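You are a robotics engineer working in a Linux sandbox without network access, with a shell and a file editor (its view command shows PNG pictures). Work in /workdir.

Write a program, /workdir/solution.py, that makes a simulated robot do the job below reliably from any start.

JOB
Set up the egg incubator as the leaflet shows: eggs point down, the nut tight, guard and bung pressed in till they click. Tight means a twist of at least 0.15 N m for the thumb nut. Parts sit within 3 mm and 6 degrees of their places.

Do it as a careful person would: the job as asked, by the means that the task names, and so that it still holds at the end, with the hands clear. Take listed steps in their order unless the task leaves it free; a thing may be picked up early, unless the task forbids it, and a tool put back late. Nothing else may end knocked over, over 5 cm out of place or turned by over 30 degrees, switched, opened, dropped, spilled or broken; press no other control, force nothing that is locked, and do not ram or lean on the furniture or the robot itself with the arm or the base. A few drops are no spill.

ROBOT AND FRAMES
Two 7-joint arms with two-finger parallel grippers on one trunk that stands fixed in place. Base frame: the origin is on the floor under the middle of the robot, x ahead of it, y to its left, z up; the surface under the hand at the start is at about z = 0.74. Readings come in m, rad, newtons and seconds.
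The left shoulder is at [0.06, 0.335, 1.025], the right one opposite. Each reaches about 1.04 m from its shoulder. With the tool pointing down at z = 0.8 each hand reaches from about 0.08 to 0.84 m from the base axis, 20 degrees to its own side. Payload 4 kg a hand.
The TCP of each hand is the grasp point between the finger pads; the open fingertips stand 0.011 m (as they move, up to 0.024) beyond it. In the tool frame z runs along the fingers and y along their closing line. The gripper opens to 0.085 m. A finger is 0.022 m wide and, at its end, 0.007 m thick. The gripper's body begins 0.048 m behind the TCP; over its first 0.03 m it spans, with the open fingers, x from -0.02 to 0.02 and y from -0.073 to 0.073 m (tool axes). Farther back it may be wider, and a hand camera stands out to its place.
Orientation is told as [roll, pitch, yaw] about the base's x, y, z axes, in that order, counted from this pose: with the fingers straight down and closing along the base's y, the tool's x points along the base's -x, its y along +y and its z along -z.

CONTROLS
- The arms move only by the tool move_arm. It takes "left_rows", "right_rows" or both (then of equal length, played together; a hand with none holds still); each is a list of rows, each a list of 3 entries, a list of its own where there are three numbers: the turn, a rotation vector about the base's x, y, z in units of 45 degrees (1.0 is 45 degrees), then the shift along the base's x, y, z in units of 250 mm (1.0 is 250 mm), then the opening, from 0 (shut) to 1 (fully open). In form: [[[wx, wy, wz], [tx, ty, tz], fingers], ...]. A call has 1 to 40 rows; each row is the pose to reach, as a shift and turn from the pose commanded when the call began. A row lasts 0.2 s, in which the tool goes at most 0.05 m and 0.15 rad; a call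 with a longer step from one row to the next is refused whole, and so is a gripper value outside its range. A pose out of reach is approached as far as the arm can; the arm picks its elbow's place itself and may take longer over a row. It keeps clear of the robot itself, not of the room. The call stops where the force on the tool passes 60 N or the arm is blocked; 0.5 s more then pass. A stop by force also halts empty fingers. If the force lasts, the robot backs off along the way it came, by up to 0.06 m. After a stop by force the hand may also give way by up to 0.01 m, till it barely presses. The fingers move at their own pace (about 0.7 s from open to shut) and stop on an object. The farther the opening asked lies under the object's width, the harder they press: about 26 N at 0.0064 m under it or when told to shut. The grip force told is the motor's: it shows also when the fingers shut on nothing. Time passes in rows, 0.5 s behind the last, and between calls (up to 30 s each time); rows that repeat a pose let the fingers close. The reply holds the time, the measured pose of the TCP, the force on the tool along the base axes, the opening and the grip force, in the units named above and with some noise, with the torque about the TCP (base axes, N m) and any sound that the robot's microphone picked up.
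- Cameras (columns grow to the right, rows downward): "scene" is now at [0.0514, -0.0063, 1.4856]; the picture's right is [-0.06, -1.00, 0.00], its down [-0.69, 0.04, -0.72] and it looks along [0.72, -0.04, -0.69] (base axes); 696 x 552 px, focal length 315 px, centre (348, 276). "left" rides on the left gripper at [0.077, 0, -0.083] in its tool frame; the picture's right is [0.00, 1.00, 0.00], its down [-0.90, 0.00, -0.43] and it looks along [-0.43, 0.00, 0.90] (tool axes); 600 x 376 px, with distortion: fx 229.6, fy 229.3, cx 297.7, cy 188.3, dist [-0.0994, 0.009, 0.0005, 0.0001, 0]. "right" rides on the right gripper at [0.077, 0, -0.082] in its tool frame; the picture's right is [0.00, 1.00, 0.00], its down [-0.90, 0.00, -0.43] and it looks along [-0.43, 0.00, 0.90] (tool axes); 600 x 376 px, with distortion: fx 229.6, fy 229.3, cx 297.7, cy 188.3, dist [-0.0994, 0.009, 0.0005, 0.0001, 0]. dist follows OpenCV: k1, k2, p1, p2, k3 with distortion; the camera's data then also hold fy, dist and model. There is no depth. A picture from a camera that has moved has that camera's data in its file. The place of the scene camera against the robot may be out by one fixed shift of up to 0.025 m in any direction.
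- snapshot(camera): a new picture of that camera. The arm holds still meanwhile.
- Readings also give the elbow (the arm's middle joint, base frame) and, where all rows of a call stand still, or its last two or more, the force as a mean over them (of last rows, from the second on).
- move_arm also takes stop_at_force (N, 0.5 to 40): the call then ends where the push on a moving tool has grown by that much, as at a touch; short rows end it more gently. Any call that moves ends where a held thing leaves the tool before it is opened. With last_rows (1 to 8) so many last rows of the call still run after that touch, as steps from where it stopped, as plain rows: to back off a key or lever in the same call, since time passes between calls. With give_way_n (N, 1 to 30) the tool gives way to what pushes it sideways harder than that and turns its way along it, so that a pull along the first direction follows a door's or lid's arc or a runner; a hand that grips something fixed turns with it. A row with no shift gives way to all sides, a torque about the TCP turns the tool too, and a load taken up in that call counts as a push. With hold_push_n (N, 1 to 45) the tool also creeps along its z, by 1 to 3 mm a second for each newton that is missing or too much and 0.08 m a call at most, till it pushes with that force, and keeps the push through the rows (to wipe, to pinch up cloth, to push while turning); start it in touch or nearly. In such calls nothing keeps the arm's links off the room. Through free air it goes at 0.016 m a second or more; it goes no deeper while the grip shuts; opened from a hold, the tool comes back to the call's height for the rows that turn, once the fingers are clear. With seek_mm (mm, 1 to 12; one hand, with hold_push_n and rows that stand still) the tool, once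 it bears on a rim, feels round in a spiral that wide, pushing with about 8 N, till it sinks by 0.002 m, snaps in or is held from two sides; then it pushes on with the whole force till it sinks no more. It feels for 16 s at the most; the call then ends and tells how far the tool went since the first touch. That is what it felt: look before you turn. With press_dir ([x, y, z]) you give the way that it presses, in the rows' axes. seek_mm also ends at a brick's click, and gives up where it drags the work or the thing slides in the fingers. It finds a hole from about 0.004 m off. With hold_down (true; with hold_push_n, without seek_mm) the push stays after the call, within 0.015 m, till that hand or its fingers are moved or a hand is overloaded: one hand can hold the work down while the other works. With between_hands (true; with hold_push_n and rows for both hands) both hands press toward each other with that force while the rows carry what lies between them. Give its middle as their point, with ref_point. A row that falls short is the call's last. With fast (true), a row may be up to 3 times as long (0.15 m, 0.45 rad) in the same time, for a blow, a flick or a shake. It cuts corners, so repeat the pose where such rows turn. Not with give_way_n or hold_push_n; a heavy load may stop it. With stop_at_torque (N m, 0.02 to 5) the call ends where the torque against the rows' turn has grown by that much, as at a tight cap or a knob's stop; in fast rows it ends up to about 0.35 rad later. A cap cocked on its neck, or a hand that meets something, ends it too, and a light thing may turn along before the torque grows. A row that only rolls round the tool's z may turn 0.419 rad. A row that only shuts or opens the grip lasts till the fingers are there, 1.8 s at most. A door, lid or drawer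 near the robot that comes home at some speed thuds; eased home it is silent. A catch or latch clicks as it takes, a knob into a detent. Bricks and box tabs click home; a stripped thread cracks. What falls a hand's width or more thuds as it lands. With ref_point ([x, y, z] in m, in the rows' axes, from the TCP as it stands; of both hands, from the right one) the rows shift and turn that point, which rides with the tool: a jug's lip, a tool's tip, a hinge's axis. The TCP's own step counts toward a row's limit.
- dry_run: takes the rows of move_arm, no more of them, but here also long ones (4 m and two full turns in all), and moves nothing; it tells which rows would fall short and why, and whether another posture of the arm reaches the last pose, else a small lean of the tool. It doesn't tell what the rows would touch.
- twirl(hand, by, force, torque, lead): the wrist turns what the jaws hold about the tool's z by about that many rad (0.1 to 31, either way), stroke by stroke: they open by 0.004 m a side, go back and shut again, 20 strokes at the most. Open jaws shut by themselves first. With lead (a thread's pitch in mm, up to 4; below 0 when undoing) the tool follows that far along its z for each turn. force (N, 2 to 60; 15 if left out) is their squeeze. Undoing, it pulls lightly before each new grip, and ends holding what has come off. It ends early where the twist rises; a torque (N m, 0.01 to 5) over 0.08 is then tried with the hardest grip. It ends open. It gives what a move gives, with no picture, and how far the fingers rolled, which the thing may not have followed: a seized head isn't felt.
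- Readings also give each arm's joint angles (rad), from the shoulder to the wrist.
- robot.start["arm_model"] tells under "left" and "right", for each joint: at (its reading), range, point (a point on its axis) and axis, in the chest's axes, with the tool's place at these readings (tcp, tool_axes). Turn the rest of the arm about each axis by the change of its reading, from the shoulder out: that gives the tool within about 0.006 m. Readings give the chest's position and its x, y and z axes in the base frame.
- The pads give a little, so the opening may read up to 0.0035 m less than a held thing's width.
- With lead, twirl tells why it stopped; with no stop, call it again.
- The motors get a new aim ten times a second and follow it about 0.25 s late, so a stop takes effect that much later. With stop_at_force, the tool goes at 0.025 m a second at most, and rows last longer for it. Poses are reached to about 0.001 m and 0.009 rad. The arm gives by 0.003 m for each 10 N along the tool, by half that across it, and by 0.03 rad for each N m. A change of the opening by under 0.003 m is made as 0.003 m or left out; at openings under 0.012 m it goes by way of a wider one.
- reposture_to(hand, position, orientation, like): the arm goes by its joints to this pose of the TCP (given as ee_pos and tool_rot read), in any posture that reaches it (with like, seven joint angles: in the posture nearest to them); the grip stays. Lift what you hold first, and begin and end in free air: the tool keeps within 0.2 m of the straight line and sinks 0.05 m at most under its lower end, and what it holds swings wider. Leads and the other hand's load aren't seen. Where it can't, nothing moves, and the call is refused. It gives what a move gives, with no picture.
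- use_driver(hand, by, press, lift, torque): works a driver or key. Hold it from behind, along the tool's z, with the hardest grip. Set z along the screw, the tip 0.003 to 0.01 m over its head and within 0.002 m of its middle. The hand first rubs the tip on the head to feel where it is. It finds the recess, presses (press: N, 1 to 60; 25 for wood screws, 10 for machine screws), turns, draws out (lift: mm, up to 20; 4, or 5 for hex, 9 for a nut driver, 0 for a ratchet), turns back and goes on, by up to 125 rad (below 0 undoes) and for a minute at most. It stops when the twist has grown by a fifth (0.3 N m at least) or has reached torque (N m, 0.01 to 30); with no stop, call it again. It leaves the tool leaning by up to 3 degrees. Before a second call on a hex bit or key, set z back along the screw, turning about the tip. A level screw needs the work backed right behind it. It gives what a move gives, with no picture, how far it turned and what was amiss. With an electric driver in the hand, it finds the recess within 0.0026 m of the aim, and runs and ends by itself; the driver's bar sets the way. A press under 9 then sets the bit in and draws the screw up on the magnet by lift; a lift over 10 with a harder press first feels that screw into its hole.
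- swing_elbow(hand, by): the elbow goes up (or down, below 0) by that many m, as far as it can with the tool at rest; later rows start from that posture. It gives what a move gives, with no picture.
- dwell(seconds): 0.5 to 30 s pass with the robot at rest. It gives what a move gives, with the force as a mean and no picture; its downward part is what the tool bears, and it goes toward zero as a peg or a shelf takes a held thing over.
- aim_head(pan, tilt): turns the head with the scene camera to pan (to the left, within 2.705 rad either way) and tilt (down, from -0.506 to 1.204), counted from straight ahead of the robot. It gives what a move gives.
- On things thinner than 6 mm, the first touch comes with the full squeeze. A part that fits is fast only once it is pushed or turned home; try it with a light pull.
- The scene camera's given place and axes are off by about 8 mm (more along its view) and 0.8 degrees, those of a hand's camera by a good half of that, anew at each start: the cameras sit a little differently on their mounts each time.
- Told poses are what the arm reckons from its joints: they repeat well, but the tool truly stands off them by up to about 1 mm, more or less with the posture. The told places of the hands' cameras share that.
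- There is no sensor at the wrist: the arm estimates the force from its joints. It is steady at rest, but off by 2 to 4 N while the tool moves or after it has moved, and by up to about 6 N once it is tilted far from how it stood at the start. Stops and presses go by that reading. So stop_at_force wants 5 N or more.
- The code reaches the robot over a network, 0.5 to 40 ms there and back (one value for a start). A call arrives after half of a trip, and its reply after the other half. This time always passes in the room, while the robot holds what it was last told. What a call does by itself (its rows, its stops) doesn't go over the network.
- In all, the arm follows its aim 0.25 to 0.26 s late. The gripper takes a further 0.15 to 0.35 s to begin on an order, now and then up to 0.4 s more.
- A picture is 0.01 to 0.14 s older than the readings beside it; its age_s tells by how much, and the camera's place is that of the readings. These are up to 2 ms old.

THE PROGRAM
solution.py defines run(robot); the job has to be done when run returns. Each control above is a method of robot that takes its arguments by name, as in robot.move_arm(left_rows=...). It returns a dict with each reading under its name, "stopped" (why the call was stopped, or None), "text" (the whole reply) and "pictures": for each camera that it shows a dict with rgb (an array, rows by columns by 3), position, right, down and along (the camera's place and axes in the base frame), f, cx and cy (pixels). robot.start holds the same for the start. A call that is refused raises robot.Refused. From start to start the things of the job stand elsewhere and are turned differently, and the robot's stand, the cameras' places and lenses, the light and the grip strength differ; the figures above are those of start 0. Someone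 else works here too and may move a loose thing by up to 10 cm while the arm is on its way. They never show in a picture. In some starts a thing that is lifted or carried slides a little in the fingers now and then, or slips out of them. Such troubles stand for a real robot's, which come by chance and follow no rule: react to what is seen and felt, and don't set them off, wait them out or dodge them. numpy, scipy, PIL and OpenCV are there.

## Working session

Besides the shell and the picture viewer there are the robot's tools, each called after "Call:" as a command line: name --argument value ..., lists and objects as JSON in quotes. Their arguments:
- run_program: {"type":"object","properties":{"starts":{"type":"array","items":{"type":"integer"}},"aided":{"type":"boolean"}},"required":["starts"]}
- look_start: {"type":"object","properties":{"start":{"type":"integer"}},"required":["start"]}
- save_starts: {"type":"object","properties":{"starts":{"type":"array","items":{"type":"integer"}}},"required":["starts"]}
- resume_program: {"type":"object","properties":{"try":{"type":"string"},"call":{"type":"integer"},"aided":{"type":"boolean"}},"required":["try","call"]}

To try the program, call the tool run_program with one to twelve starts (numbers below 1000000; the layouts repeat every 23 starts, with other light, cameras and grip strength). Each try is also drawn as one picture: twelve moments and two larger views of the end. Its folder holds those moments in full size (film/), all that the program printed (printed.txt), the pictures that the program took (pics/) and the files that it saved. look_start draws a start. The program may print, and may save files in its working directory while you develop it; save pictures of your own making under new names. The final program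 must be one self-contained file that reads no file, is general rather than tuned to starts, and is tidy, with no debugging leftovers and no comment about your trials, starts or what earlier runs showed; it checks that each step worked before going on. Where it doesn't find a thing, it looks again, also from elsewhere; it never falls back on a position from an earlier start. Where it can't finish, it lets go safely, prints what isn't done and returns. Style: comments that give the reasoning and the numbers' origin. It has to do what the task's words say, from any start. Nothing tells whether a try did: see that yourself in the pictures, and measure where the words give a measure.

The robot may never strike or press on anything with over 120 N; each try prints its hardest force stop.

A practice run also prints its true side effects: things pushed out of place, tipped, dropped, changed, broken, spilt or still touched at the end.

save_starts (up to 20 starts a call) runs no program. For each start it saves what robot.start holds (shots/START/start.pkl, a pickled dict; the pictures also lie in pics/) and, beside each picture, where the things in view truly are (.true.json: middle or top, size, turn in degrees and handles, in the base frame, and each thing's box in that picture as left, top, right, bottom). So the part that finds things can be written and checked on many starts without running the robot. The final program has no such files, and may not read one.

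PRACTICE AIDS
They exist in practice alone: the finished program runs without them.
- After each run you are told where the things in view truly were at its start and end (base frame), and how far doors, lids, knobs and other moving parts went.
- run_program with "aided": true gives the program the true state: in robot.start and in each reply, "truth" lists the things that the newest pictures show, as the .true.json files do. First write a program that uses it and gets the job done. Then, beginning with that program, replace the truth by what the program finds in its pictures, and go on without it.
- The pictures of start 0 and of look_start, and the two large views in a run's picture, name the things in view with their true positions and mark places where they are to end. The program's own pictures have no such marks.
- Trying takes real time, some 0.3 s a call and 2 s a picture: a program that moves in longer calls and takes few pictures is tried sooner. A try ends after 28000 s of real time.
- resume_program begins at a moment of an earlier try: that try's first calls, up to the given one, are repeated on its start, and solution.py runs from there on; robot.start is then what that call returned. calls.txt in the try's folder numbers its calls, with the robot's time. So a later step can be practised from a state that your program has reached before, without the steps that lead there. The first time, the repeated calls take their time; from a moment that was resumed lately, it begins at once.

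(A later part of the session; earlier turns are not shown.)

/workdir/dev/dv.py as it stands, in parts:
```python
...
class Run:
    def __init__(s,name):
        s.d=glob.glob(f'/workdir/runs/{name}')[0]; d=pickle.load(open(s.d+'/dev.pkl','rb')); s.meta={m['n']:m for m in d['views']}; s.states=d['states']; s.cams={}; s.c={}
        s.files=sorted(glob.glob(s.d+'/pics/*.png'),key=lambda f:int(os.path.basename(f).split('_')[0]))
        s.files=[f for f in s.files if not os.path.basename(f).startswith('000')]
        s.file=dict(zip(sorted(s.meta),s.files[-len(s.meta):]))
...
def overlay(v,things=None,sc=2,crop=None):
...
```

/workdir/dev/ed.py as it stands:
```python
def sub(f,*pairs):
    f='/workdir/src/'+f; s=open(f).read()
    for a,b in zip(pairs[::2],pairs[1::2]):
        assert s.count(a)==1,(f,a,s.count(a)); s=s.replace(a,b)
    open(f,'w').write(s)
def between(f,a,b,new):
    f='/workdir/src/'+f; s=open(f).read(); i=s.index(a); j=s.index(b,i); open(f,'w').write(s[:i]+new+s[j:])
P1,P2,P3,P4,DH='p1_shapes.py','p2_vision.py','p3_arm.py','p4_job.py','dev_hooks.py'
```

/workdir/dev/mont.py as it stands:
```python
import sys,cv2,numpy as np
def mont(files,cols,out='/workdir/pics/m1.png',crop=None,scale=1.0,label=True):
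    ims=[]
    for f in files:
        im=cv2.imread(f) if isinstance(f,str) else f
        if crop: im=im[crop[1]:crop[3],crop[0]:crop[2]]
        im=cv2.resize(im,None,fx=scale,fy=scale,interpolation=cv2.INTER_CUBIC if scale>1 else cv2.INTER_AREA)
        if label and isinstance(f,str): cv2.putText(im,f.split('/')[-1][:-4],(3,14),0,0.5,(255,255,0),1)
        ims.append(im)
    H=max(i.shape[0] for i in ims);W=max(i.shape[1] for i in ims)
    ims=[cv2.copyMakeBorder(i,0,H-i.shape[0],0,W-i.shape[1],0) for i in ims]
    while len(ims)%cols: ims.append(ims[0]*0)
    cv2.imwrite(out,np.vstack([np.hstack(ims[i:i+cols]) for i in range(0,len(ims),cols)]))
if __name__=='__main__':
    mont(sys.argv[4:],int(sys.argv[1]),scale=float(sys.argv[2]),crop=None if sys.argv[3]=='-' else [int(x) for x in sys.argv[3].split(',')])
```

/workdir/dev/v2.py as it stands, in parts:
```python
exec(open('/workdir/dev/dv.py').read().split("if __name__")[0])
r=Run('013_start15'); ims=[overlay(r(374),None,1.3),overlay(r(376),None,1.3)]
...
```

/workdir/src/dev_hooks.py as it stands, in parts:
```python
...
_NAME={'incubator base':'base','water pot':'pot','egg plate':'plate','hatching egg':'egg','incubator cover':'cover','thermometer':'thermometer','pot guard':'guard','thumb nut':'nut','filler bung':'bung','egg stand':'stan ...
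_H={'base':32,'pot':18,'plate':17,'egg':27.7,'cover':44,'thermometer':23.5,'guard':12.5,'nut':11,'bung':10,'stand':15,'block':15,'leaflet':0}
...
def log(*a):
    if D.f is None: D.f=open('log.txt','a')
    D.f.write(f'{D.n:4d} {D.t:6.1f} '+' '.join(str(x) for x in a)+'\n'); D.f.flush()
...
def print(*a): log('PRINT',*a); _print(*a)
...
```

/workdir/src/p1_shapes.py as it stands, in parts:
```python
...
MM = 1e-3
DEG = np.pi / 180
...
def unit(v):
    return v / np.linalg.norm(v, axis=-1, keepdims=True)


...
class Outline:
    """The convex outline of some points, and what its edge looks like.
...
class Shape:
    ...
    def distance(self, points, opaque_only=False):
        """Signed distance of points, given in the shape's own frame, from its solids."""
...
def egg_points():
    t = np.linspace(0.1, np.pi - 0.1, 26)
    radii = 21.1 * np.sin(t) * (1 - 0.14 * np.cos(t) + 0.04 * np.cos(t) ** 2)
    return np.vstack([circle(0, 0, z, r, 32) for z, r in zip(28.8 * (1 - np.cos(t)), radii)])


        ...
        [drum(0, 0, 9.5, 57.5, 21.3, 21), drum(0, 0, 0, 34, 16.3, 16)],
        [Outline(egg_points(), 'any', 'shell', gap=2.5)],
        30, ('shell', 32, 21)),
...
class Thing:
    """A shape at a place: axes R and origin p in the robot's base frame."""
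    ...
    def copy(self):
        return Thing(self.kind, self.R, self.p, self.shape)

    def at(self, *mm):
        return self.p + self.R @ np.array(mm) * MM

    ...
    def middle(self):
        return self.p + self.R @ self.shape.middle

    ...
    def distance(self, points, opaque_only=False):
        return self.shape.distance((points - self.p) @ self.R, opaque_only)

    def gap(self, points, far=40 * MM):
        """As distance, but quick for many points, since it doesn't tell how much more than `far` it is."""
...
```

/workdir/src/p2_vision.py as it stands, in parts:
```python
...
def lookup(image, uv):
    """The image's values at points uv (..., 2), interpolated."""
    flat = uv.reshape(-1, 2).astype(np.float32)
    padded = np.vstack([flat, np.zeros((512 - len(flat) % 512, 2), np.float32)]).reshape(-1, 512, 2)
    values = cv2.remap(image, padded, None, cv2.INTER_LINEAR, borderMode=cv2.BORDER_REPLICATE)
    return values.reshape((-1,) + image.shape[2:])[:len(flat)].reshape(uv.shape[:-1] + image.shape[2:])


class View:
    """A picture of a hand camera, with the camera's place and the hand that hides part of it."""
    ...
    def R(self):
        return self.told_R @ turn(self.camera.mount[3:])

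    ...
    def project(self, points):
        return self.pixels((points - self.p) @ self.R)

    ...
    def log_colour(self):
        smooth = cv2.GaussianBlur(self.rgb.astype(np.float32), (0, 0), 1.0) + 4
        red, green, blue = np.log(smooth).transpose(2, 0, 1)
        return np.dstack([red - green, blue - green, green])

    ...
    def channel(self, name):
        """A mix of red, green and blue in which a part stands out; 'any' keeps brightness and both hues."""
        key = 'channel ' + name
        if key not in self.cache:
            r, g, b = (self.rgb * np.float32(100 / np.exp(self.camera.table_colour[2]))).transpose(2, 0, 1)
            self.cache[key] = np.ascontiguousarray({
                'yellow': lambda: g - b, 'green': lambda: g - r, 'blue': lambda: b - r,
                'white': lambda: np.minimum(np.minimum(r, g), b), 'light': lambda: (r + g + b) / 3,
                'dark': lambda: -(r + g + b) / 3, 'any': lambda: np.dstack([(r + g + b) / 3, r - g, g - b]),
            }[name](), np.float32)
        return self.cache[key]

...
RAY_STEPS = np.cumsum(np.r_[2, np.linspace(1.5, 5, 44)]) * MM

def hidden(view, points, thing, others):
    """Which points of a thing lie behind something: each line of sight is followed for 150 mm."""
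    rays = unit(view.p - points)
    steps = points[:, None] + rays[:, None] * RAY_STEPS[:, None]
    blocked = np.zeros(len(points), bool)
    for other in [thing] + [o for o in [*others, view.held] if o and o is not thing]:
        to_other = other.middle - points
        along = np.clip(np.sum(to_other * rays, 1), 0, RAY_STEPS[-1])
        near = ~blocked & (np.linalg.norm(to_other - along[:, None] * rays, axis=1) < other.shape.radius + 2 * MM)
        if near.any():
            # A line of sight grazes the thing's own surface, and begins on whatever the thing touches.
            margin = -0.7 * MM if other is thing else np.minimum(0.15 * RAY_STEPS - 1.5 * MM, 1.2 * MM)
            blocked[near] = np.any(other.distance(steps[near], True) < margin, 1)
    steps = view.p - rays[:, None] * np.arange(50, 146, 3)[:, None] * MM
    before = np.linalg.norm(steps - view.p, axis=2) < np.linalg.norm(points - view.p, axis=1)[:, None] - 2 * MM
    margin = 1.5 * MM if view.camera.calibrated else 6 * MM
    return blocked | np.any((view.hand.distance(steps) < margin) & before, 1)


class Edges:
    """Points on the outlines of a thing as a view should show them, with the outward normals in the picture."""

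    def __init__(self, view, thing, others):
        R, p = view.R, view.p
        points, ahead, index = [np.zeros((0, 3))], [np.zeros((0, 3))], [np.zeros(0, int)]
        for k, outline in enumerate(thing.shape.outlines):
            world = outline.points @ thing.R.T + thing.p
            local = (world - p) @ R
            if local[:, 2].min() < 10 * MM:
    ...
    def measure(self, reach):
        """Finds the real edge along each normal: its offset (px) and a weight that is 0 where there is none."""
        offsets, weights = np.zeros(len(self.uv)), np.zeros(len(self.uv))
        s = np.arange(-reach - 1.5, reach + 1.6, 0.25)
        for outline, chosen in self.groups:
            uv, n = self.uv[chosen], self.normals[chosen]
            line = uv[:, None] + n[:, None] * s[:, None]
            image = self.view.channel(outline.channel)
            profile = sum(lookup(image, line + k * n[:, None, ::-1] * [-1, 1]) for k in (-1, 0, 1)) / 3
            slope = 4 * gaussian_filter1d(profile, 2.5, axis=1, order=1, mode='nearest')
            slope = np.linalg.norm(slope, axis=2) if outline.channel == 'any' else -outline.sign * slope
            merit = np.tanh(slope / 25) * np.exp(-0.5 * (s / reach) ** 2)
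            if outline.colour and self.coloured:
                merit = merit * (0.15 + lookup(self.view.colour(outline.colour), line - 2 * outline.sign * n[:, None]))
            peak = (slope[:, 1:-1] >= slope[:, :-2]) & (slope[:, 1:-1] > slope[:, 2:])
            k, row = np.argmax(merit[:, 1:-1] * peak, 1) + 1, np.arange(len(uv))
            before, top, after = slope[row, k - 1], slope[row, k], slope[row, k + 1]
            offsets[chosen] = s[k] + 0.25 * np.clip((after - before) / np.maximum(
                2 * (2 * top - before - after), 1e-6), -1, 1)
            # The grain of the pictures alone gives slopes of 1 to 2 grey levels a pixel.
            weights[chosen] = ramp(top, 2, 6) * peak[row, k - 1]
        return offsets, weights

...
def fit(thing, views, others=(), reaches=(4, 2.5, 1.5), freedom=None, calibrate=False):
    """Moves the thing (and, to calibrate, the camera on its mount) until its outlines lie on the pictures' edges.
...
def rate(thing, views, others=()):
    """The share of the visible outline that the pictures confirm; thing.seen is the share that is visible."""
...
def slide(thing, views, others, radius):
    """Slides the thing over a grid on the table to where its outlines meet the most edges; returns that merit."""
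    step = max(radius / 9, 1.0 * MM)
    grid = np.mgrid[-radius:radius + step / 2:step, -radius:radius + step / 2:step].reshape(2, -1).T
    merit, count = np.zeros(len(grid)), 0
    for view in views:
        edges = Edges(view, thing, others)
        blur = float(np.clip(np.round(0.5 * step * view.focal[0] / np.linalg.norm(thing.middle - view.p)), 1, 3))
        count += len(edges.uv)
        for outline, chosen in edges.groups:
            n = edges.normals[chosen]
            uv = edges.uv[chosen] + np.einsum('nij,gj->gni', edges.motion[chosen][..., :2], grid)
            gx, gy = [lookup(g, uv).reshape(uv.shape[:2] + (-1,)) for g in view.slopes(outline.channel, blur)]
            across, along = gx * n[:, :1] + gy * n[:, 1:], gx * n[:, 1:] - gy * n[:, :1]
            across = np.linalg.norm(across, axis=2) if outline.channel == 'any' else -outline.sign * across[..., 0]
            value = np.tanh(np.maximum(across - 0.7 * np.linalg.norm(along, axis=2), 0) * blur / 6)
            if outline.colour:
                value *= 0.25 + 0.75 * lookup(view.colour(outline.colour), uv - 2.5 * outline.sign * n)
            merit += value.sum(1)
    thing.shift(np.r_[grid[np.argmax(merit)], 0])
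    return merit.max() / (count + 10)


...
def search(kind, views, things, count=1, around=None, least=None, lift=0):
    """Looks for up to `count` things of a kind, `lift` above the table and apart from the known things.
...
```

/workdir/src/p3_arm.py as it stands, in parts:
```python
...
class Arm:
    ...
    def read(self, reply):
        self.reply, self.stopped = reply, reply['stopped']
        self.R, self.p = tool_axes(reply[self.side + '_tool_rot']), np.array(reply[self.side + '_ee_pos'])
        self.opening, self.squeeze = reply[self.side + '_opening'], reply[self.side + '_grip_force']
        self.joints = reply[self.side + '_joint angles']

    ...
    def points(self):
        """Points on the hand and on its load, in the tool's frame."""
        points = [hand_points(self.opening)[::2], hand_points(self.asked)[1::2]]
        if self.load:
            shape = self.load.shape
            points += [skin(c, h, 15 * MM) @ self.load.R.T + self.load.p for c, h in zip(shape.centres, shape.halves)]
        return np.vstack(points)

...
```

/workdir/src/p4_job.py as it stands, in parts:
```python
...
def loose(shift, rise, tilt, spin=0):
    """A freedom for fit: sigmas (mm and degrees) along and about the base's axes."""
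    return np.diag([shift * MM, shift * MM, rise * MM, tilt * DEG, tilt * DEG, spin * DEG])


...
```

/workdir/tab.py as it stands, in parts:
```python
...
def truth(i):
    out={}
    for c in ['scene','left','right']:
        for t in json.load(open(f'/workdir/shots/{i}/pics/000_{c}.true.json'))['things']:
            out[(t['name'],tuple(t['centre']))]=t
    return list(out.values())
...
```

```bash
cd /workdir && sed -n 261,293p runs/013_start9/log.txt | cut -c1-230; python3 - <<'E'
exec(open('dev/dv.py').read().split("if __name__")[0])
r=Run('013_start9')
ns=[n for n in sorted(r.meta) if 171<n<=192]; print(ns)
for n in ns: print(n,[ (x['centre'],x['tilt'],x.get('axis')) for x in r(n).truth if 'egg' in x['name'] and np.linalg.norm(np.array(x['centre'][:2])-r(n).tp[:2])<.03])
print(r(ns[1]).truth[0])
mont([overlay(r(n),None,2,(170,130,430,376)) for n in ns],3)
E
```

```text
 171  438.6 PLAN egg (663.8,-593.9,740.0) right cost 2.4 pitch 0 w 43 room 12 Seat (640.0,-84.4,770.6) t0 1.1s
 172  445.7    . move_ r 24  (661.0,-447.3,866.6) (0.0,10.2,138.8) F (-1.2,1.5,0.8) op 54.7 0.0 q (0.1,0.8,0.4,1.3,-0.3,0.9,-0.4)   
 173  448.8    . move_ r 13  (663.5,-594.6,856.2) (0.1,-0.2,59.9) F (0.1,0.7,0.0) op 54.7 0.0 q (-0.2,1.1,0.7,0.8,-0.6,1.4,-1.4)   
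 174  448.8 look right
 174  448.8 refit [174] egg:0.86(664.4,-593.5,740.0) t0.0 err(-0.6,-0.5,-0.3) T0 moved (0.6,0.4,0.0)
 175  449.8    . move_ r 2  (664.3,-593.6,841.9) (-0.1,0.2,60.0) F (-0.1,-0.6,-0.5) op 54.7 0.0 q    
 176  450.6    . move_ r 2  (664.8,-593.1,832.2) (0.0,-0.2,60.0) F (-0.4,0.1,-0.3) op 54.7 0.1 q    
 177  453.4    . move_ r 11 {'stop_at_force': 10} (663.9,-593.2,785.6) (-0.1,0.2,60.0) F (-0.6,1.5,1.4) op 54.7 0.1 q    
 178  453.4 look right
 178  453.4 refit [178] egg:0.86(664.2,-593.4,740.0) t0.0 err(-0.8,-0.4,-0.3) T0 moved (-0.2,0.1,0.0)
 178  453.4 refit [174, 178] egg:0.90(664.1,-593.6,740.4) t0.0 err(-0.9,-0.6,0.1) T0 moved (-0.2,-0.2,0.4)
 179  454.7    . move_ r 1  (664.0,-593.3,786.0) (-0.1,0.2,60.0) F (-0.7,1.5,1.3) op 41.0 17.8 q    
 180  456.4    . move_ r 6  (664.2,-593.8,856.3) (-0.2,0.2,60.0) F (-1.0,0.2,-0.1) op 41.0 18.0 q    
 181  460.9    . move_ r 19  (639.9,-83.5,885.0) (0.0,0.1,86.3) F (-1.1,-0.2,0.0) op 41.0 17.5 q (0.6,0.9,0.6,1.0,-0.5,1.3,-1.8)   
 182  460.9 look right
 182  460.9 load egg:0.00(639.8,-83.6,839.4) t0.2 err(0.9,-0.7,1.1) T5 px 0.56 slip (-0.0,0.0,-0.5) (-0.1,-0.6,0.0) illus (-0.1,0.0,0.1) (0.0,0.5,-0.0) 
 182  460.9 refit [182] plate:0.80(646.4,-115.7,782.5) t0.0 err(0.4,-0.7,0.5) T0 dy0.2 moved (0.2,0.1,0.4)
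 183  462.4    . move_ r 4  (639.8,-84.5,840.8) (0.0,0.1,86.3) F (-0.8,0.7,0.6) op 41.0 17.5 q    
 184  462.4 look right
 184  462.4 load egg:0.00(639.7,-84.6,795.2) t0.2 err(0.8,-0.7,0.9) T5 px 0.55 slip (-0.0,0.1,-0.5) (-0.1,-0.9,0.0) illus (-0.1,0.0,0.1) (0.0,0.5,-0.0) 
 184  462.4 refit [182, 184] plate:0.75(646.3,-115.7,782.7) t0.0 err(0.3,-0.7,0.7) T0 dy0.2 moved (-0.0,-0.0,0.2)
 185  463.5    . move_ r 2  (640.5,-84.5,837.2) (0.0,0.1,86.3) F (0.0,1.2,0.7) op 41.0 17.6 q    
 186  464.4    . move_ r 2  (639.9,-83.5,833.1) (0.1,0.6,85.9) F (-0.4,1.0,0.1) op 41.0 16.8 q    
 187  465.3    . move_ r 2  (639.9,-84.8,830.3) (-0.5,0.1,86.3) F (-1.1,1.3,-0.3) op 41.0 17.4 q    
 188  469.1    . move_ r 16 {'stop_at_force': 5} (640.7,-84.1,816.9) (0.0,0.1,86.3) F (-0.2,0.1,2.0) op 41.0 16.9 q    
 188  469.1 lower egg True before (-0.2,-0.7,13.5) (0.1,-0.4,0.1) after (0.6,-0.0,0.1) F (-0.2,0.1,2.0) 
 189  470.1    . move_ r 1  (640.5,-83.5,815.2) (0.0,0.1,86.3) F (-0.7,0.1,0.7) op 50.4 0.1 q    
 190  470.1 look right
 191  471.9    . move_ r 6  (640.6,-83.7,886.2) (0.0,0.1,86.3) F (0.0,0.3,0.2) op 50.4 0.1 q    
 192  471.9 look right
 192  471.9 refit [190, 192] plate:0.70(646.1,-115.8,782.7) t0.0 err(0.1,-0.8,0.7) T0 dy0.2 moved (-0.2,-0.1,-0.0)
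 192  471.9 inspect egg:0.80(638.4,-84.8,770.4) t3.9 err(0.3,-0.5,0.0) T5 off seat (0.6,-0.1,-0.8) dyaw -0.0
 192  471.9 STEP 7 egg 3 cpu 26 real 457
[174, 178, 182, 184, 190, 192]
174 [([0.665, -0.593, 0.768], 0, None)]
178 [([0.665, -0.593, 0.768], 0, None)]
182 [([0.639, -0.083, 0.866], 5, None)]
184 [([0.639, -0.084, 0.822], 5, None)]
190 [([0.64, -0.084, 0.798], 5, None)]
192 [([0.64, -0.084, 0.798], 5, None)]
{'name': 'incubator base', 'centre': [0.675, -0.109, 0.772], 'size': [0.28, 0.16, 0.064], 'yaw': -169.0, 'tilt': 0, 'foot_top_z': [0.74, 0.804]}
```

View /workdir/pics/m1.png

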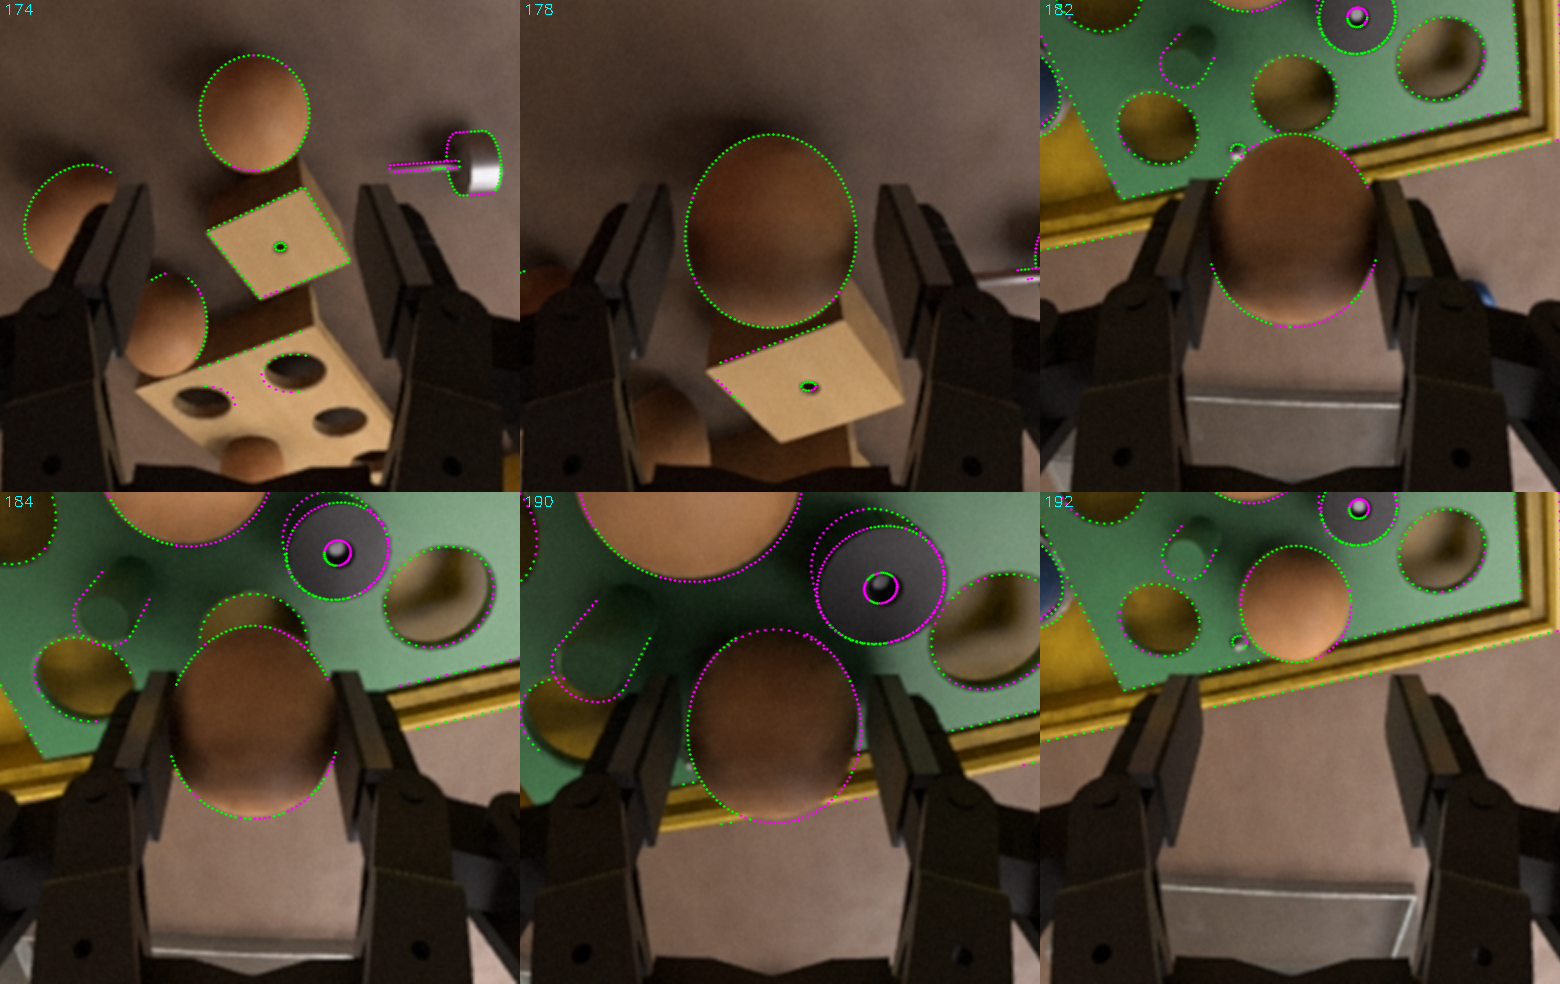

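```bash
cd /workdir && python3 - <<'E'
import re,glob
for f in sorted(glob.glob('runs/01[0-3]*/log.txt')):
    L=open(f).read().split('\n'); out=[]; cur=None
    for i,l in enumerate(L):
        if ' PLAN egg' in l: cur=dict(pitch=re.search(r'pitch (\S+)',l)[1],T=[]); out.append(cur)
        elif ' PLAN ' in l: cur=None
        elif cur is not None:
            if 'load egg' in l:
                if 'op' not in cur: cur['op']=re.search(r'op (\S+ \S+)',L[i-2])[1]
                m=re.search(r' T(\d+)',l); cur['T'].append(m[1] if m else '?')
            if 'inspect egg' in l:
                m=re.search(r't([\d.]+) err.*T(\d+)',l); cur['ins']=f'{m[1]}/{m[2]}' if m else ''
    print(f.split('/')[1],' | '.join(f"p{c['pitch']} {c.get('op')} T{','.join(c['T'])} {c.get('ins','')}" for c in out))
E
```

```text
010_start0 
010_start17 
010_start2 
010_start8 
011_start0 p0 42.4 17.1 T0,0 3.5/1 | p0 42.4 17.6 T1,1 2.9/1 | p7 42.8 17.8 T0,0 2.5/2 | p15 42.8 17.7 T0,0 1.8/2 | p15 42.8 17.4 T0,1 1.6/0 | p7 42.8 17.2 T1,1 2.2/1
011_start17 p0 42.9 17.0 T1,0 4.0/0 | p0 42.9 17.7 T0,1 2.1/2 | p0 42.9 17.7 T0,0 1.1/0 | p7 41.9 20.8 T0,0 0.8/0 | p7 41.6 17.8 T1,0 0.8/0 | p15 41.6 21.0 T0,0 1.7/1
011_start2 p0 42.0 17.4 T0,0 0.9/0 | p0 41.5 19.0 T1,1 1.5/0 | p7 41.5 18.5 T0,0 5.4/4 | p7 42.5 19.1 T0,0 3.5/2 | p0 41.5 18.7 T2,1 0.5/1 | p0 41.5 18.6 T0,0 1.2/0 | p-15 42.8 19.0 T0,0 3.7/1
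011_start8 
012_start0 
013_start1 p0 42.8 17.9 T1,0 4.3/0 | p0 41.6 18.5 T0,1 0.1/0 | p7 42.4 18.1 T0,0 1.6/1 | p0 42.8 19.0 T0,0 0.5/0 | p7 41.6 19.3 T0,0 0.6/0 | p15 42.8 18.7 T1,1 0.3/1
013_start15 p7 42.8 17.6 T1,1 0.5/1 | p0 42.0 17.0 T0,0 0.9/1 | p0 41.5 17.1 T0,0 7.8/0 | p0 42.0 16.8 T0,0 1.1/0 | p7 42.5 18.0 T8,7 8.0/8 | p0 41.5 17.6 T0,0 4.2/1 | p15 42.0 18.2 T0,0 0.8/0 | p7 42.0 18.3 T1,1 0.9/1
013_start17 p0 42.9 17.4 T1,0 1.2/0 | p0 42.9 17.5 T0,1 2.1/1 | p0 42.9 17.7 T0,1 0.4/0 | p0 41.9 21.1 T0,0 0.4/0 | p7 41.3 21.1 T0,1 2.3/0 | p15 41.9 17.6 T1,0 0.8/1
013_start18 p0 42.8 18.4 T0,0 1.7/1 | p0 42.0 17.7 T1,1 0.7/1 | p7 42.8 18.9 T0,1 1.6/1 | p7 42.4 19.0 T0,0 2.4/1 | p0 42.8 18.7 T0,0 0.8/1 | p15 42.4 19.0 T1,1 1.2/1
013_start2 p0 42.5 17.9 T0,1 0.8/1 | p0 41.5 18.5 T0,0 0.6/0 | p7 42.8 17.7 T0,0 1.3/0 | p0 41.3 18.7 T0,0 2.0/0 | p7 42.0 17.0 T1,1 1.3/1 | p-15 42.8 17.3 T0,0 1.5/2
013_start8 p75 42.9 17.0 T79  | p30 41.6 16.4 T1,0 1.3/0 | p-90 42.9 16.5 T79  | p-38 42.9 17.6 T0,0 1.4/0 | p0 41.6 16.8 T1,0 0.3/0 | p0 42.9 16.7 T0,0 0.7/1 | p0 41.9 21.3 T1,0 0.8/1 | p-22 41.9 16.9 T1,0 0.8/2
013_start9 p-82 42.8 17.3 T76  | p30 41.8 17.9 T1,0 1.9/2 | p0 41.0 17.5 T5,5 3.9/5 | p7 42.1 17.4 T0,0 0.5/0 | p15 42.8 18.0 T1,2 1.7/2 | p15 41.8 17.2 T1,1 2.1/1 | p7 42.8 17.6 T0,0 1.1/0
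```

```bash
cd /workdir && cat > dev/eggt.py <<'E'
exec(open('/workdir/dev/dv.py').read().split("if __name__")[0])
import re
def cases(pat='013_*'):
    out=[]
    for d in sorted(glob.glob('/workdir/runs/'+pat)):
        r=Run(os.path.basename(d)); L=open(d+'/log.txt').read().split('\n'); ns=sorted(r.meta)
        for l in L:
            m=re.match(r' *(\d+) .*inspect egg:[\d.]+\((.*?)\) t([\d.]+) err.*T(\d+)',l)
            if m:
                n=int(m[1]); i=ns.index(n); out.append(dict(r=r,name=os.path.basename(d),n=[ns[i-1],n],later=ns[i+1:],p=np.array(eval(m[2]))*MM,est=float(m[3]),T=int(m[4])))
    return out
def setup(c):
    v=[c['r'](n) for n in c['n']]; things=v[-1].things
    egg=min((t for t in things if t.kind=='egg'),key=lambda t:np.linalg.norm(t.p-c['p'])); return v,[t for t in things if t is not egg],egg.copy()
def vec(e): return np.degrees(e.R[:2,2])
E
python3 - <<'E'
exec(open('/workdir/dev/eggt.py').read())
C=cases()
bad=[c for c in C if c['est']>2.3 ]
ims=[]
for c in bad[:6]:
    v,o,e=setup(c); fit(e,v,o,(6,4,2.5,1.5),loose(3,2,5)); print(c['name'],c['n'],c['T'],c['est'],vec(e).round(1),round(e.score,2))
    ims+=[overlay(v[0],o+[e],3,(230,180,370,320)),overlay(v[1],o+[e],5,(255,145,339,229))]
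mont(ims,4)
E
```

```text
013_start1 [217, 219] 0 4.3 [0.7 4.3] 0.81
013_start15 [193, 195] 0 7.8 [3.2 5.1] 0.82
013_start15 [234, 236] 8 8.0 [1.7 7.7] 0.9
013_start15 [255, 257] 1 4.2 [0.2 0.3] 0.86
013_start18 [241, 243] 1 2.4 [-2.2  1. ] 0.88
013_start9 [190, 192] 5 3.9 [3.8 0.6] 0.8
```

View /workdir/pics/m1.png

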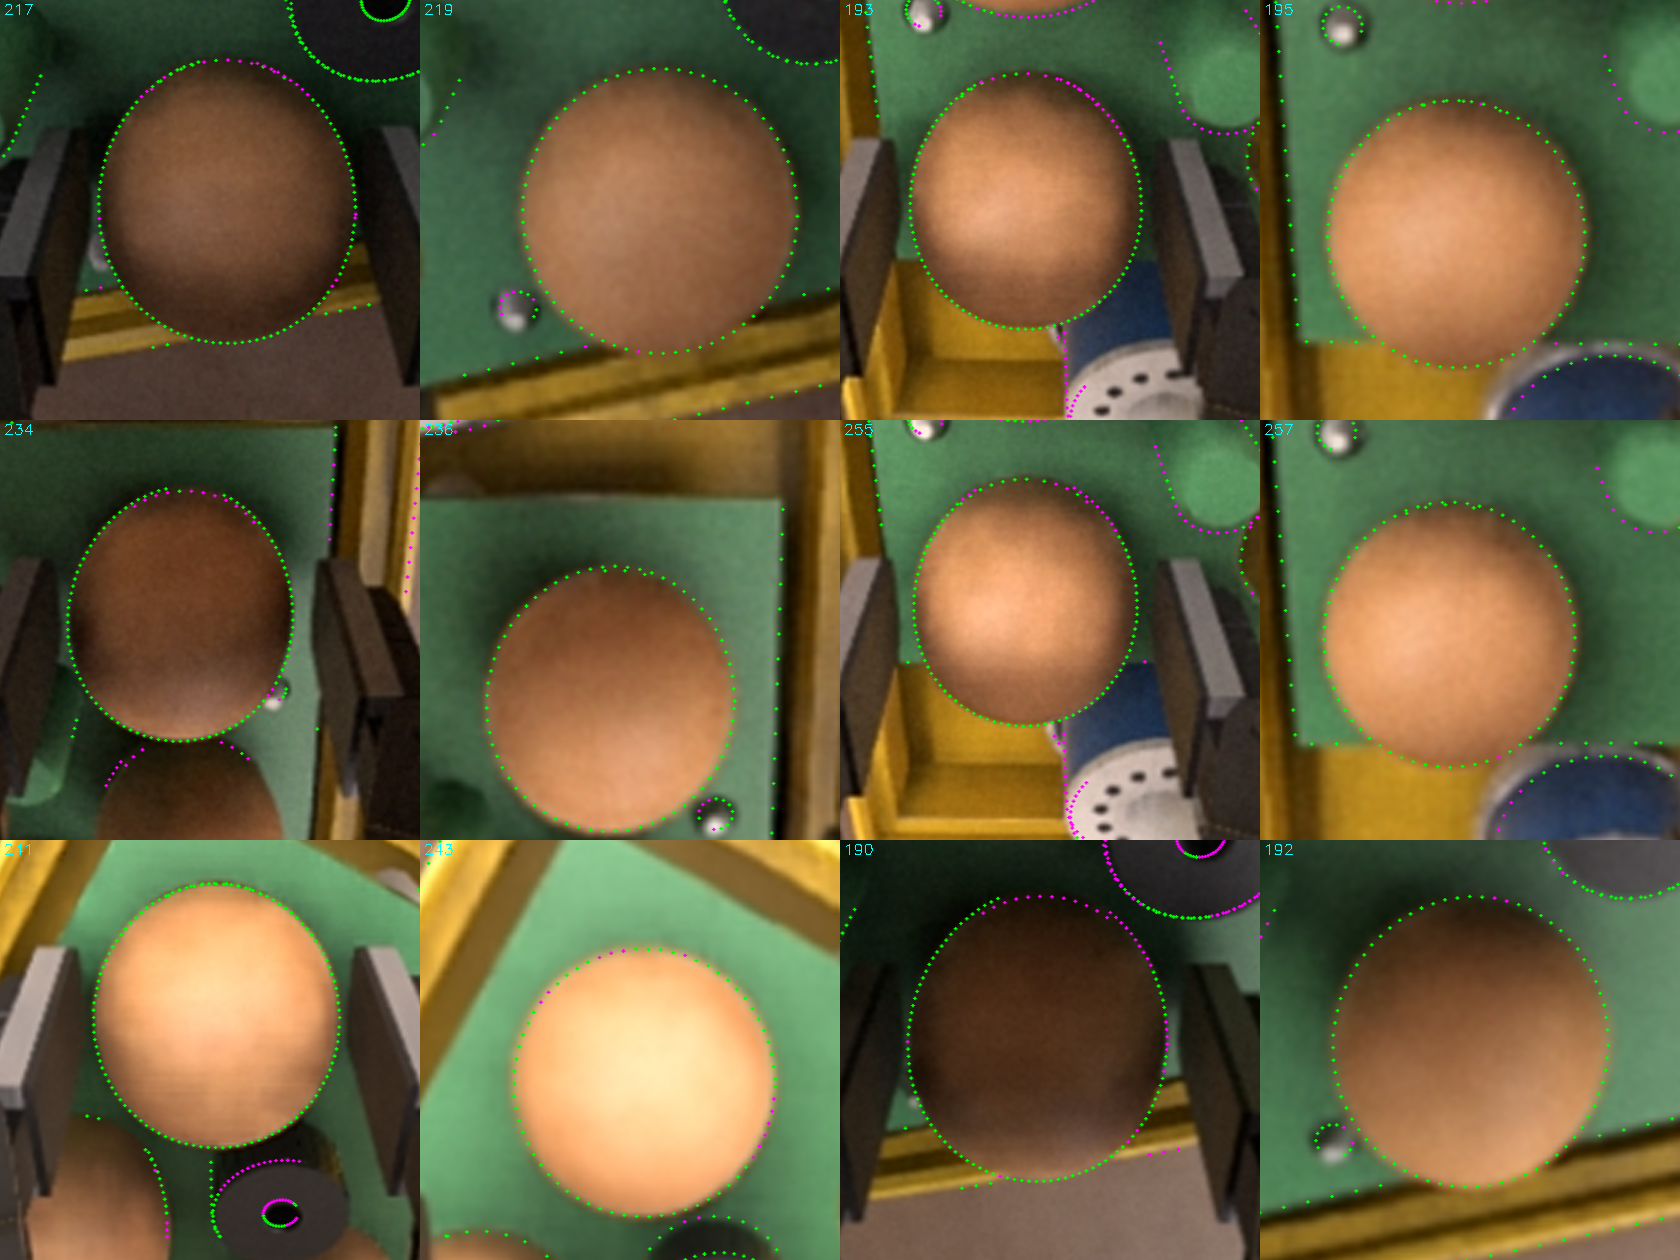

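```bash
cd /workdir && cat > dev/eggv.py <<'E'
exec(open('/workdir/dev/eggt.py').read())
C=cases('013_*')+cases('011_*')
_ch=View.channel; MODE=[None]
def channel(self,name):
    if name!='any' or MODE[0] is None: return _ch(self,name)
    key=('v',MODE[0])
    if key not in self.cache:
        r,g,b=(self.rgb*np.float32(100/np.exp(self.camera.table_colour[2]))).transpose(2,0,1)
        m=MODE[0]; L=(r+g+b)/3; ta,tb=self.camera.table_colour[:2]
        if m[0]=='w': x=np.dstack([L*m[1],r-g,g-b])
        if m[0]=='log': x=np.dstack([np.log(L+10)*m[1]*60,60*np.log((r+10)/(g+10)),60*np.log((g+10)/(b+10))])
        if m[0]=='orth':
            a=np.exp(ta+m[2]); c=np.exp(tb+m[3])
            x=np.dstack([L*m[1],1.5*(r/a-g),1.5*(g-b/c)*m[4]])
        self.cache[key]=np.ascontiguousarray(x,np.float32)
    return self.cache[key]
View.channel=channel
def test(mode,fr=loose(3,2,5),extra=0):
    MODE[0]=mode; E=[]
    for c in C:
        v,o,e=setup(c); e.R=np.eye(3); fit(e,v,o,(6,4,2.5,1.5),fr); E.append((e.tilt/DEG,c['T'],e.score))
    E=np.array(E); lo=E[:,1]<=2; d=E[lo,0]-E[lo,1]
    print(mode,f'rms {np.sqrt(np.mean(d**2)):.2f} top',np.sort(E[lo,0])[-5:].round(1),'hi',[(round(a,1),int(b)) for a,b,_ in E[~lo]],f'score {E[:,2].min():.2f} {np.median(E[:,2]):.2f}',flush=True)
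if __name__=='__main__':
    A=[]
    for c in C:
        v,o,e=setup(c); A.append(lookup(v[1].log_colour(),v[1].project(e.middle[None]))[0]-v[1].camera.table_colour)
    print(len(C),np.percentile(A,[0,10,50,90,100],axis=0).round(2))
    for m in [None,('w',.3),('w',0),('log',0),('log',.5),('orth',0,.2,-.22,1),('orth',.2,.2,-.22,1),('orth',0,.2,-.22,.5)]: test(m)
E
time python3 dev/eggv.py
```

```text
63 [[-0.23 -0.29 -0.05]
 [ 0.06 -0.24  0.15]
 [ 0.1  -0.21  0.33]
 [ 0.14 -0.14  0.56]
 [ 0.19 -0.06  0.71]]
None rms 1.49 top [2.7 2.8 3.7 5.4 6.8] hi [(np.float64(7.6), 8), (np.float64(3.9), 5), (np.float64(3.2), 4)] score 0.67 0.90
('w', 0.3) rms 0.92 top [2.2 2.4 2.5 2.8 3. ] hi [(np.float64(8.1), 8), (np.float64(3.9), 5), (np.float64(3.4), 4)] score 0.72 0.90
('w', 0) rms 1.09 top [2.6 2.8 2.8 2.9 3.9] hi [(np.float64(8.9), 8), (np.float64(3.8), 5), (np.float64(3.6), 4)] score 0.70 0.88
('log', 0) rms 4.65 top [ 8.6  8.8 10.4 10.7 12.7] hi [(np.float64(11.1), 8), (np.float64(5.0), 5), (np.float64(5.4), 4)] score 0.48 0.75
('log', 0.5) rms 2.62 top [5.  5.3 5.4 5.8 8.1] hi [(np.float64(9.8), 8), (np.float64(4.6), 5), (np.float64(4.5), 4)] score 0.62 0.83
('orth', 0, 0.2, -0.22, 1) rms 4.22 top [7.2 7.3 7.5 7.6 7.7] hi [(np.float64(6.6), 8), (np.float64(4.6), 5), (np.float64(2.5), 4)] score 0.66 0.75
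('orth', 0.2, 0.2, -0.22, 1) rms 3.03 top [5.7 6.9 7.  7.2 7.4] hi [(np.float64(6.9), 8), (np.float64(4.7), 5), (np.float64(3.6), 4)] score 0.67 0.78
('orth', 0, 0.2, -0.22, 0.5) rms 4.03 top [6.6 6.9 7.  7.3 7.9] hi [(np.float64(5.8), 8), (np.float64(4.5), 5), (np.float64(3.0), 4)] score 0.61 0.73
real	0m32.340s
user	0m29.042s
sys	0m2.963s
```

```bash
cd /workdir && cat > /tmp/a.py <<'E'
__name__='x'
exec(open('/workdir/dev/eggv.py').read())
for w in (.15,.25,.35,.5): test(('w',w))
for fr in (loose(3,.5,5),loose(3,2,10),loose(1,1,5)): test(('w',.3),fr)
# on the table: take views
for mode in (None,('w',.3),('w',.5)):
    MODE[0]=mode; S=[];T=[];H=[]
    for d in sorted(glob.glob('/workdir/runs/013_*')):
        r=next(c['r'] for c in C if c['name']==os.path.basename(d))
        for l in open(d+'/log.txt'):
            m=re.search(r'refit \[(\d+), (\d+)\] egg:[\d.]+\((.*?)\) t0.0 err.* T0',l)
            if m and int(m[2])-int(m[1])==4:
                v=[r(int(m[1])),r(int(m[2]))]; e=Thing('egg',np.eye(3),np.array(eval(m[3]))*MM); o=[t for t in v[0].things if np.linalg.norm(t.p-e.p)>.01]
                fit(e,v,o,freedom=loose(3,2,5)); S.append([rate(e,[v[0]],o),rate(e,[v[1]],o)]); T.append(e.tilt/DEG)
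    print(mode,len(S),np.percentile(S,[0,10,50],axis=0).round(2).tolist(),np.sort(T)[[len(T)//2,-3,-2,-1]].round(1))
E
python3 /tmp/a.py 2>&1 | sed 's/np.float64//g'
```

```text
('w', 0.15) rms 1.04 top [2.3 2.7 2.8 2.8 4. ] hi [((8.8), 8), ((3.9), 5), ((3.5), 4)] score 0.71 0.89
('w', 0.25) rms 0.95 top [2.2 2.5 2.7 2.8 3.2] hi [((8.4), 8), ((3.9), 5), ((3.5), 4)] score 0.72 0.90
('w', 0.35) rms 0.91 top [2.4 2.4 2.5 2.8 2.8] hi [((8.1), 8), ((3.8), 5), ((3.4), 4)] score 0.73 0.90
('w', 0.5) rms 0.91 top [2.3 2.3 2.4 2.7 3.1] hi [((8.0), 8), ((3.8), 5), ((3.3), 4)] score 0.73 0.90
('w', 0.3) rms 1.74 top [3.6 3.8 3.9 4.5 7.1] hi [((6.6), 8), ((3.5), 5), ((1.2), 4)] score 0.72 0.86
('w', 0.3) rms 1.13 top [2.7 2.8 3.3 3.9 4.1] hi [((9.4), 8), ((4.1), 5), ((3.5), 4)] score 0.72 0.90
('w', 0.3) rms 0.99 top [2.1 2.2 2.7 2.8 4.4] hi [((7.3), 8), ((3.8), 5), ((2.5), 4)] score 0.72 0.89
None 39 [[0.63, 0.77], [0.8, 0.82], [0.89, 0.89]] [0.9 2.1 2.3 2.4]
('w', 0.3) 39 [[0.63, 0.6], [0.78, 0.69], [0.89, 0.82]] [0.9 2.2 2.2 2.8]
('w', 0.5) 39 [[0.63, 0.69], [0.8, 0.77], [0.89, 0.87]] [0.9 2.2 2.2 2.7]
```

```bash
cd /workdir && python3 - <<'E'
exec(open('dev/ed.py').read())
sub(P1,"[Outline(egg_points(), 'any', 'shell', gap=2.5)]","[Outline(egg_points(), 'hue', 'shell', gap=2.5)]")
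sub(P2,'''        """A mix of red, green and blue in which a part stands out; 'any' keeps brightness and both hues."""''',
'''        """A mix of red, green and blue in which a part stands out. 'any' keeps brightness and both hues;
        'hue' plays brightness down, since the shading of an egg is steeper than its edge in the shadow."""''',
"""                'dark': lambda: -(r + g + b) / 3, 'any': lambda: np.dstack([(r + g + b) / 3, r - g, g - b]),
""","""                'dark': lambda: -(r + g + b) / 3, 'any': lambda: np.dstack([(r + g + b) / 3, r - g, g - b]),
                'hue': lambda: np.dstack([0.15 * (r + g + b), r - g, g - b]),
""",
"slope = np.linalg.norm(slope, axis=2) if outline.channel == 'any' else -outline.sign * slope","slope = np.linalg.norm(slope, axis=2) if image.ndim == 3 else -outline.sign * slope",
"across = np.linalg.norm(across, axis=2) if outline.channel == 'any' else -outline.sign * across[..., 0]","across = np.linalg.norm(across, axis=2) if gx.shape[2] > 1 else -outline.sign * across[..., 0]")
between(P2,'def hidden(view','class Edges','''def hidden(view, points, thing, others):
    """Which points of a thing lie behind something.

    Each line of sight is followed from the point for 150 mm, and from the camera as far as hand and load reach.
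    """
    rays = unit(view.p - points)
    steps = points[:, None] + rays[:, None] * RAY_STEPS[:, None]
    blocked = np.zeros(len(points), bool)
    for other in [thing] + [o for o in others if o is not thing]:
        to_other = other.middle - points
        along = np.clip(np.sum(to_other * rays, 1), 0, RAY_STEPS[-1])
        near = ~blocked & (np.linalg.norm(to_other - along[:, None] * rays, axis=1) < other.shape.radius + 2 * MM)
        if near.any():
            # A line of sight grazes the thing's own surface, and begins on whatever the thing touches.
            margin = -0.7 * MM if other is thing else np.minimum(0.15 * RAY_STEPS - 1.5 * MM, 1.2 * MM)
            blocked[near] = np.any(other.distance(steps[near], True) < margin, 1)
    margin = 1.5 * MM if view.camera.calibrated else 6 * MM
    for other in (view.hand, view.held):
        if other and other is not thing:
            reach = min(np.linalg.norm(other.middle - view.p) + other.shape.radius, 0.146 if other is view.hand else 1)
            out = np.arange(0.05, reach, 3 * MM)
            before = out < np.linalg.norm(points - view.p, axis=1)[:, None] - 2 * MM
            blocked |= np.any((other.gap(view.p - rays[:, None] * out[:, None], 6 * MM) < margin) & before, 1) \\
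                if other is view.held else np.any((other.distance(view.p - rays[:, None] * out[:, None]) < margin) & before, 1)
    return blocked


''')
between(P2,'    margin = 1.5 * MM if view.camera','class Edges','''    margin = 1.5 * MM if view.camera.calibrated else 6 * MM
    for other, reach in ((view.hand, 0.146), (view.held, 0.26)):
        if other and other is not thing:
            out = np.arange(0.05, reach, 3 * MM)
            before = out < np.linalg.norm(points - view.p, axis=1)[:, None] - 2 * MM
            blocked |= np.any((other.distance(view.p - rays[:, None] * out[:, None], True) < margin) & before, 1)
    return blocked


''')
E
cat > dev/hold.py <<'E'
exec(open('/workdir/dev/dv.py').read().split("if __name__")[0])
import re
def cases(pat='013_*'):
    out=[]
    for d in sorted(glob.glob('/workdir/runs/'+pat)):
        r=Run(os.path.basename(d)); L=[l for l in open(d+'/log.txt') if '    . ' not in l]
        for a,l in zip(L,L[1:]):
            m=re.search(r'refit (\[.*?\]) (?:LOST )?(\w+):',l); k=re.search(r' load (\w+):',a)
            if m and k:
                ns=eval(m[1]); out.append(dict(r=r,name=os.path.basename(d),ns=ns,kind=m[2],load=k[1]))
    return out
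def setup(c):
    v=[c['r'](n) for n in c['ns']]; things=v[0].things; t=next(t for t in things if t.kind==c['kind'])
    x=next((x for x in v[0].truth if _NAME.get(x['name'])==t.kind),None)
    return v,[o for o in things if o is not t],t,x
def err(t,x): return (t.at(0,0,_H[t.kind])-x['centre'])/MM
E
cat > /tmp/a.py <<'E'
exec(open('/workdir/dev/hold.py').read())
C=[c for c in cases() if len(c['ns'])<=2]
def one(t,v,o,fr,two):
    tr=[t.copy() for _ in range(1+two)]
    fit(tr[0],v,o,(6,4,2.5,1.5),fr)
    if two: fit(tr[1],v,o,(2.5,1.5,1.5),fr)
    return max(tr,key=lambda x:x.evidence)
for name,f,two in(('old',(3,1,0,1),0),('two',(3,1,0,1),1),('tight',(1,.4,0,.3),1),('tighter',(.5,.2,0,.2),1)):
    E={}; W=[]
    for c in C:
        v,o,t,x=setup(c)
        if x is None or np.linalg.norm(err(t,x))>8: continue
        r=one(t,v,o,loose(*f),two); e=err(r,x); E.setdefault((c['load'],len(v)),[]).append(np.r_[e,r.score,r.seen])
        if np.hypot(*e[:2])>2.2 or r.score<.45: W.append(f"{c['name'][4:]} {c['ns']} {c['load']} e{e.round(1)} was{err(t,x).round(1)} s{r.score:.2f} seen{r.seen:.2f}")
    print(name,' | '.join(f"{k[0]}{k[1]} {np.sqrt(np.mean(np.array(e)[:,:2]**2)):.2f} z{np.sqrt(np.mean(np.array(e)[:,2]**2)):.1f}" for k,e in E.items())); print('   '+'\n   '.join(W),flush=True)
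E
time python3 /tmp/a.py
```

```text
old pot1 0.39 z0.2 | pot2 0.44 z0.1 | guard1 0.60 z0.3 | guard2 0.60 z0.3 | plate1 0.48 z0.1 | plate2 0.53 z0.3 | nut1 0.48 z0.2 | nut2 0.56 z0.1 | egg1 0.68 z0.6 | egg2 0.68 z0.5 | cover1 0.50 z0.6 | cover2 0.99 z1.4 | bung1 0.37 z0.4 | bung2 0.33 z0.3 | thermometer1 1.14 z0.6 | thermometer2 3.32 z2.9
   start1 [90] plate e[0.5 0.2 0. ] was[0.5 0.2 0. ] s0.00 seen0.00
   start1 [120] plate e[0.5 0.2 0. ] was[0.5 0.2 0. ] s0.00 seen0.00
   start1 [156] plate e[-0.9  0.4  0. ] was[-0.9  0.4  0. ] s0.00 seen0.00
   start15 [374, 376] thermometer e[-0.4 -6.1  3.7] was[-0.4  0.4 -0.5] s0.62 seen0.34
   start15 [384, 386] thermometer e[-0.1 -6.8  4.2] was[-0.1  0.2  0.3] s0.66 seen0.33
   start15 [394, 396] thermometer e[-0.2 -6.6  4.2] was[-0.4  0.4  0.7] s0.66 seen0.33
   start2 [265, 267] cover e[-2.8  0.6 -1.3] was[ 0.2 -0.6 -0.3] s0.49 seen0.48
   start8 [346] thermometer e[-0.6  2.2 -0.8] was[-0.8 -0.3 -0.8] s0.63 seen0.23
   start8 [346, 348] thermometer e[-0.5  2.2 -0.6] was[-0.8 -0.3 -0.8] s0.60 seen0.23
two pot1 0.40 z0.2 | pot2 0.44 z0.1 | guard1 0.60 z0.3 | guard2 0.60 z0.3 | plate1 0.48 z0.1 | plate2 0.53 z0.3 | nut1 0.48 z0.2 | nut2 0.56 z0.1 | egg1 0.68 z0.6 | egg2 0.68 z0.5 | cover1 0.50 z0.6 | cover2 1.01 z1.3 | bung1 0.37 z0.4 | bung2 0.33 z0.3 | thermometer1 1.03 z0.6 | thermometer2 3.33 z2.9
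   start1 [90] plate e[0.5 0.2 0. ] was[0.5 0.2 0. ] s0.00 seen0.00
   start1 [120] plate e[0.5 0.2 0. ] was[0.5 0.2 0. ] s0.00 seen0.00
   start1 [156] plate e[-0.9  0.4  0. ] was[-0.9  0.4  0. ] s0.00 seen0.00
   start15 [374, 376] thermometer e[-0.4 -6.1  3.7] was[-0.4  0.4 -0.5] s0.62 seen0.34
   start15 [384, 386] thermometer e[-0.1 -6.8  4.2] was[-0.1  0.2  0.3] s0.66 seen0.33
   start15 [394, 396] thermometer e[-0.2 -6.6  4.2] was[-0.4  0.4  0.7] s0.66 seen0.33
   start2 [265, 267] cover e[-2.8  0.6 -1.3] was[ 0.2 -0.6 -0.3] s0.49 seen0.48
   start8 [346] thermometer e[-0.6  2.2 -0.8] was[-0.8 -0.3 -0.8] s0.63 seen0.23
   start8 [346, 348] thermometer e[-0.5  2.2 -0.6] was[-0.8 -0.3 -0.8] s0.60 seen0.23
tight pot1 0.39 z0.1 | pot2 0.43 z0.1 | guard1 0.58 z0.3 | guard2 0.57 z0.3 | plate1 0.50 z0.1 | plate2 0.54 z0.2 | nut1 0.48 z0.2 | nut2 0.55 z0.1 | egg1 0.67 z0.5 | egg2 0.67 z0.5 | cover1 0.46 z0.6 | cover2 0.95 z0.9 | bung1 0.40 z0.2 | bung2 0.35 z0.3 | thermometer1 0.77 z0.5 | thermometer2 1.05 z0.5
   start1 [90] plate e[0.5 0.2 0. ] was[0.5 0.2 0. ] s0.00 seen0.00
   start1 [120] plate e[0.5 0.2 0. ] was[0.5 0.2 0. ] s0.00 seen0.00
   start1 [156] plate e[-0.9  0.4  0. ] was[-0.9  0.4  0. ] s0.00 seen0.00
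   start2 [265, 267] cover e[-2.8  0.3 -0.7] was[ 0.2 -0.6 -0.3] s0.48 seen0.48
tighter pot1 0.35 z0.1 | pot2 0.40 z0.1 | guard1 0.55 z0.3 | guard2 0.53 z0.3 | plate1 0.52 z0.1 | plate2 0.54 z0.2 | nut1 0.46 z0.2 | nut2 0.53 z0.1 | egg1 0.65 z0.5 | egg2 0.65 z0.4 | cover1 0.41 z0.8 | cover2 0.70 z0.9 | bung1 0.45 z0.2 | bung2 0.39 z0.2 | thermometer1 0.61 z0.4 | thermometer2 0.75 z0.4
   start1 [90] plate e[0.5 0.2 0. ] was[0.5 0.2 0. ] s0.00 seen0.00
   start1 [120] plate e[0.5 0.2 0. ] was[0.5 0.2 0. ] s0.00 seen0.00
   start1 [156] plate e[-0.9  0.4  0. ] was[-0.9  0.4  0. ] s0.00 seen0.00
real	2m7.318s
user	2m5.973s
sys	0m0.734s
```

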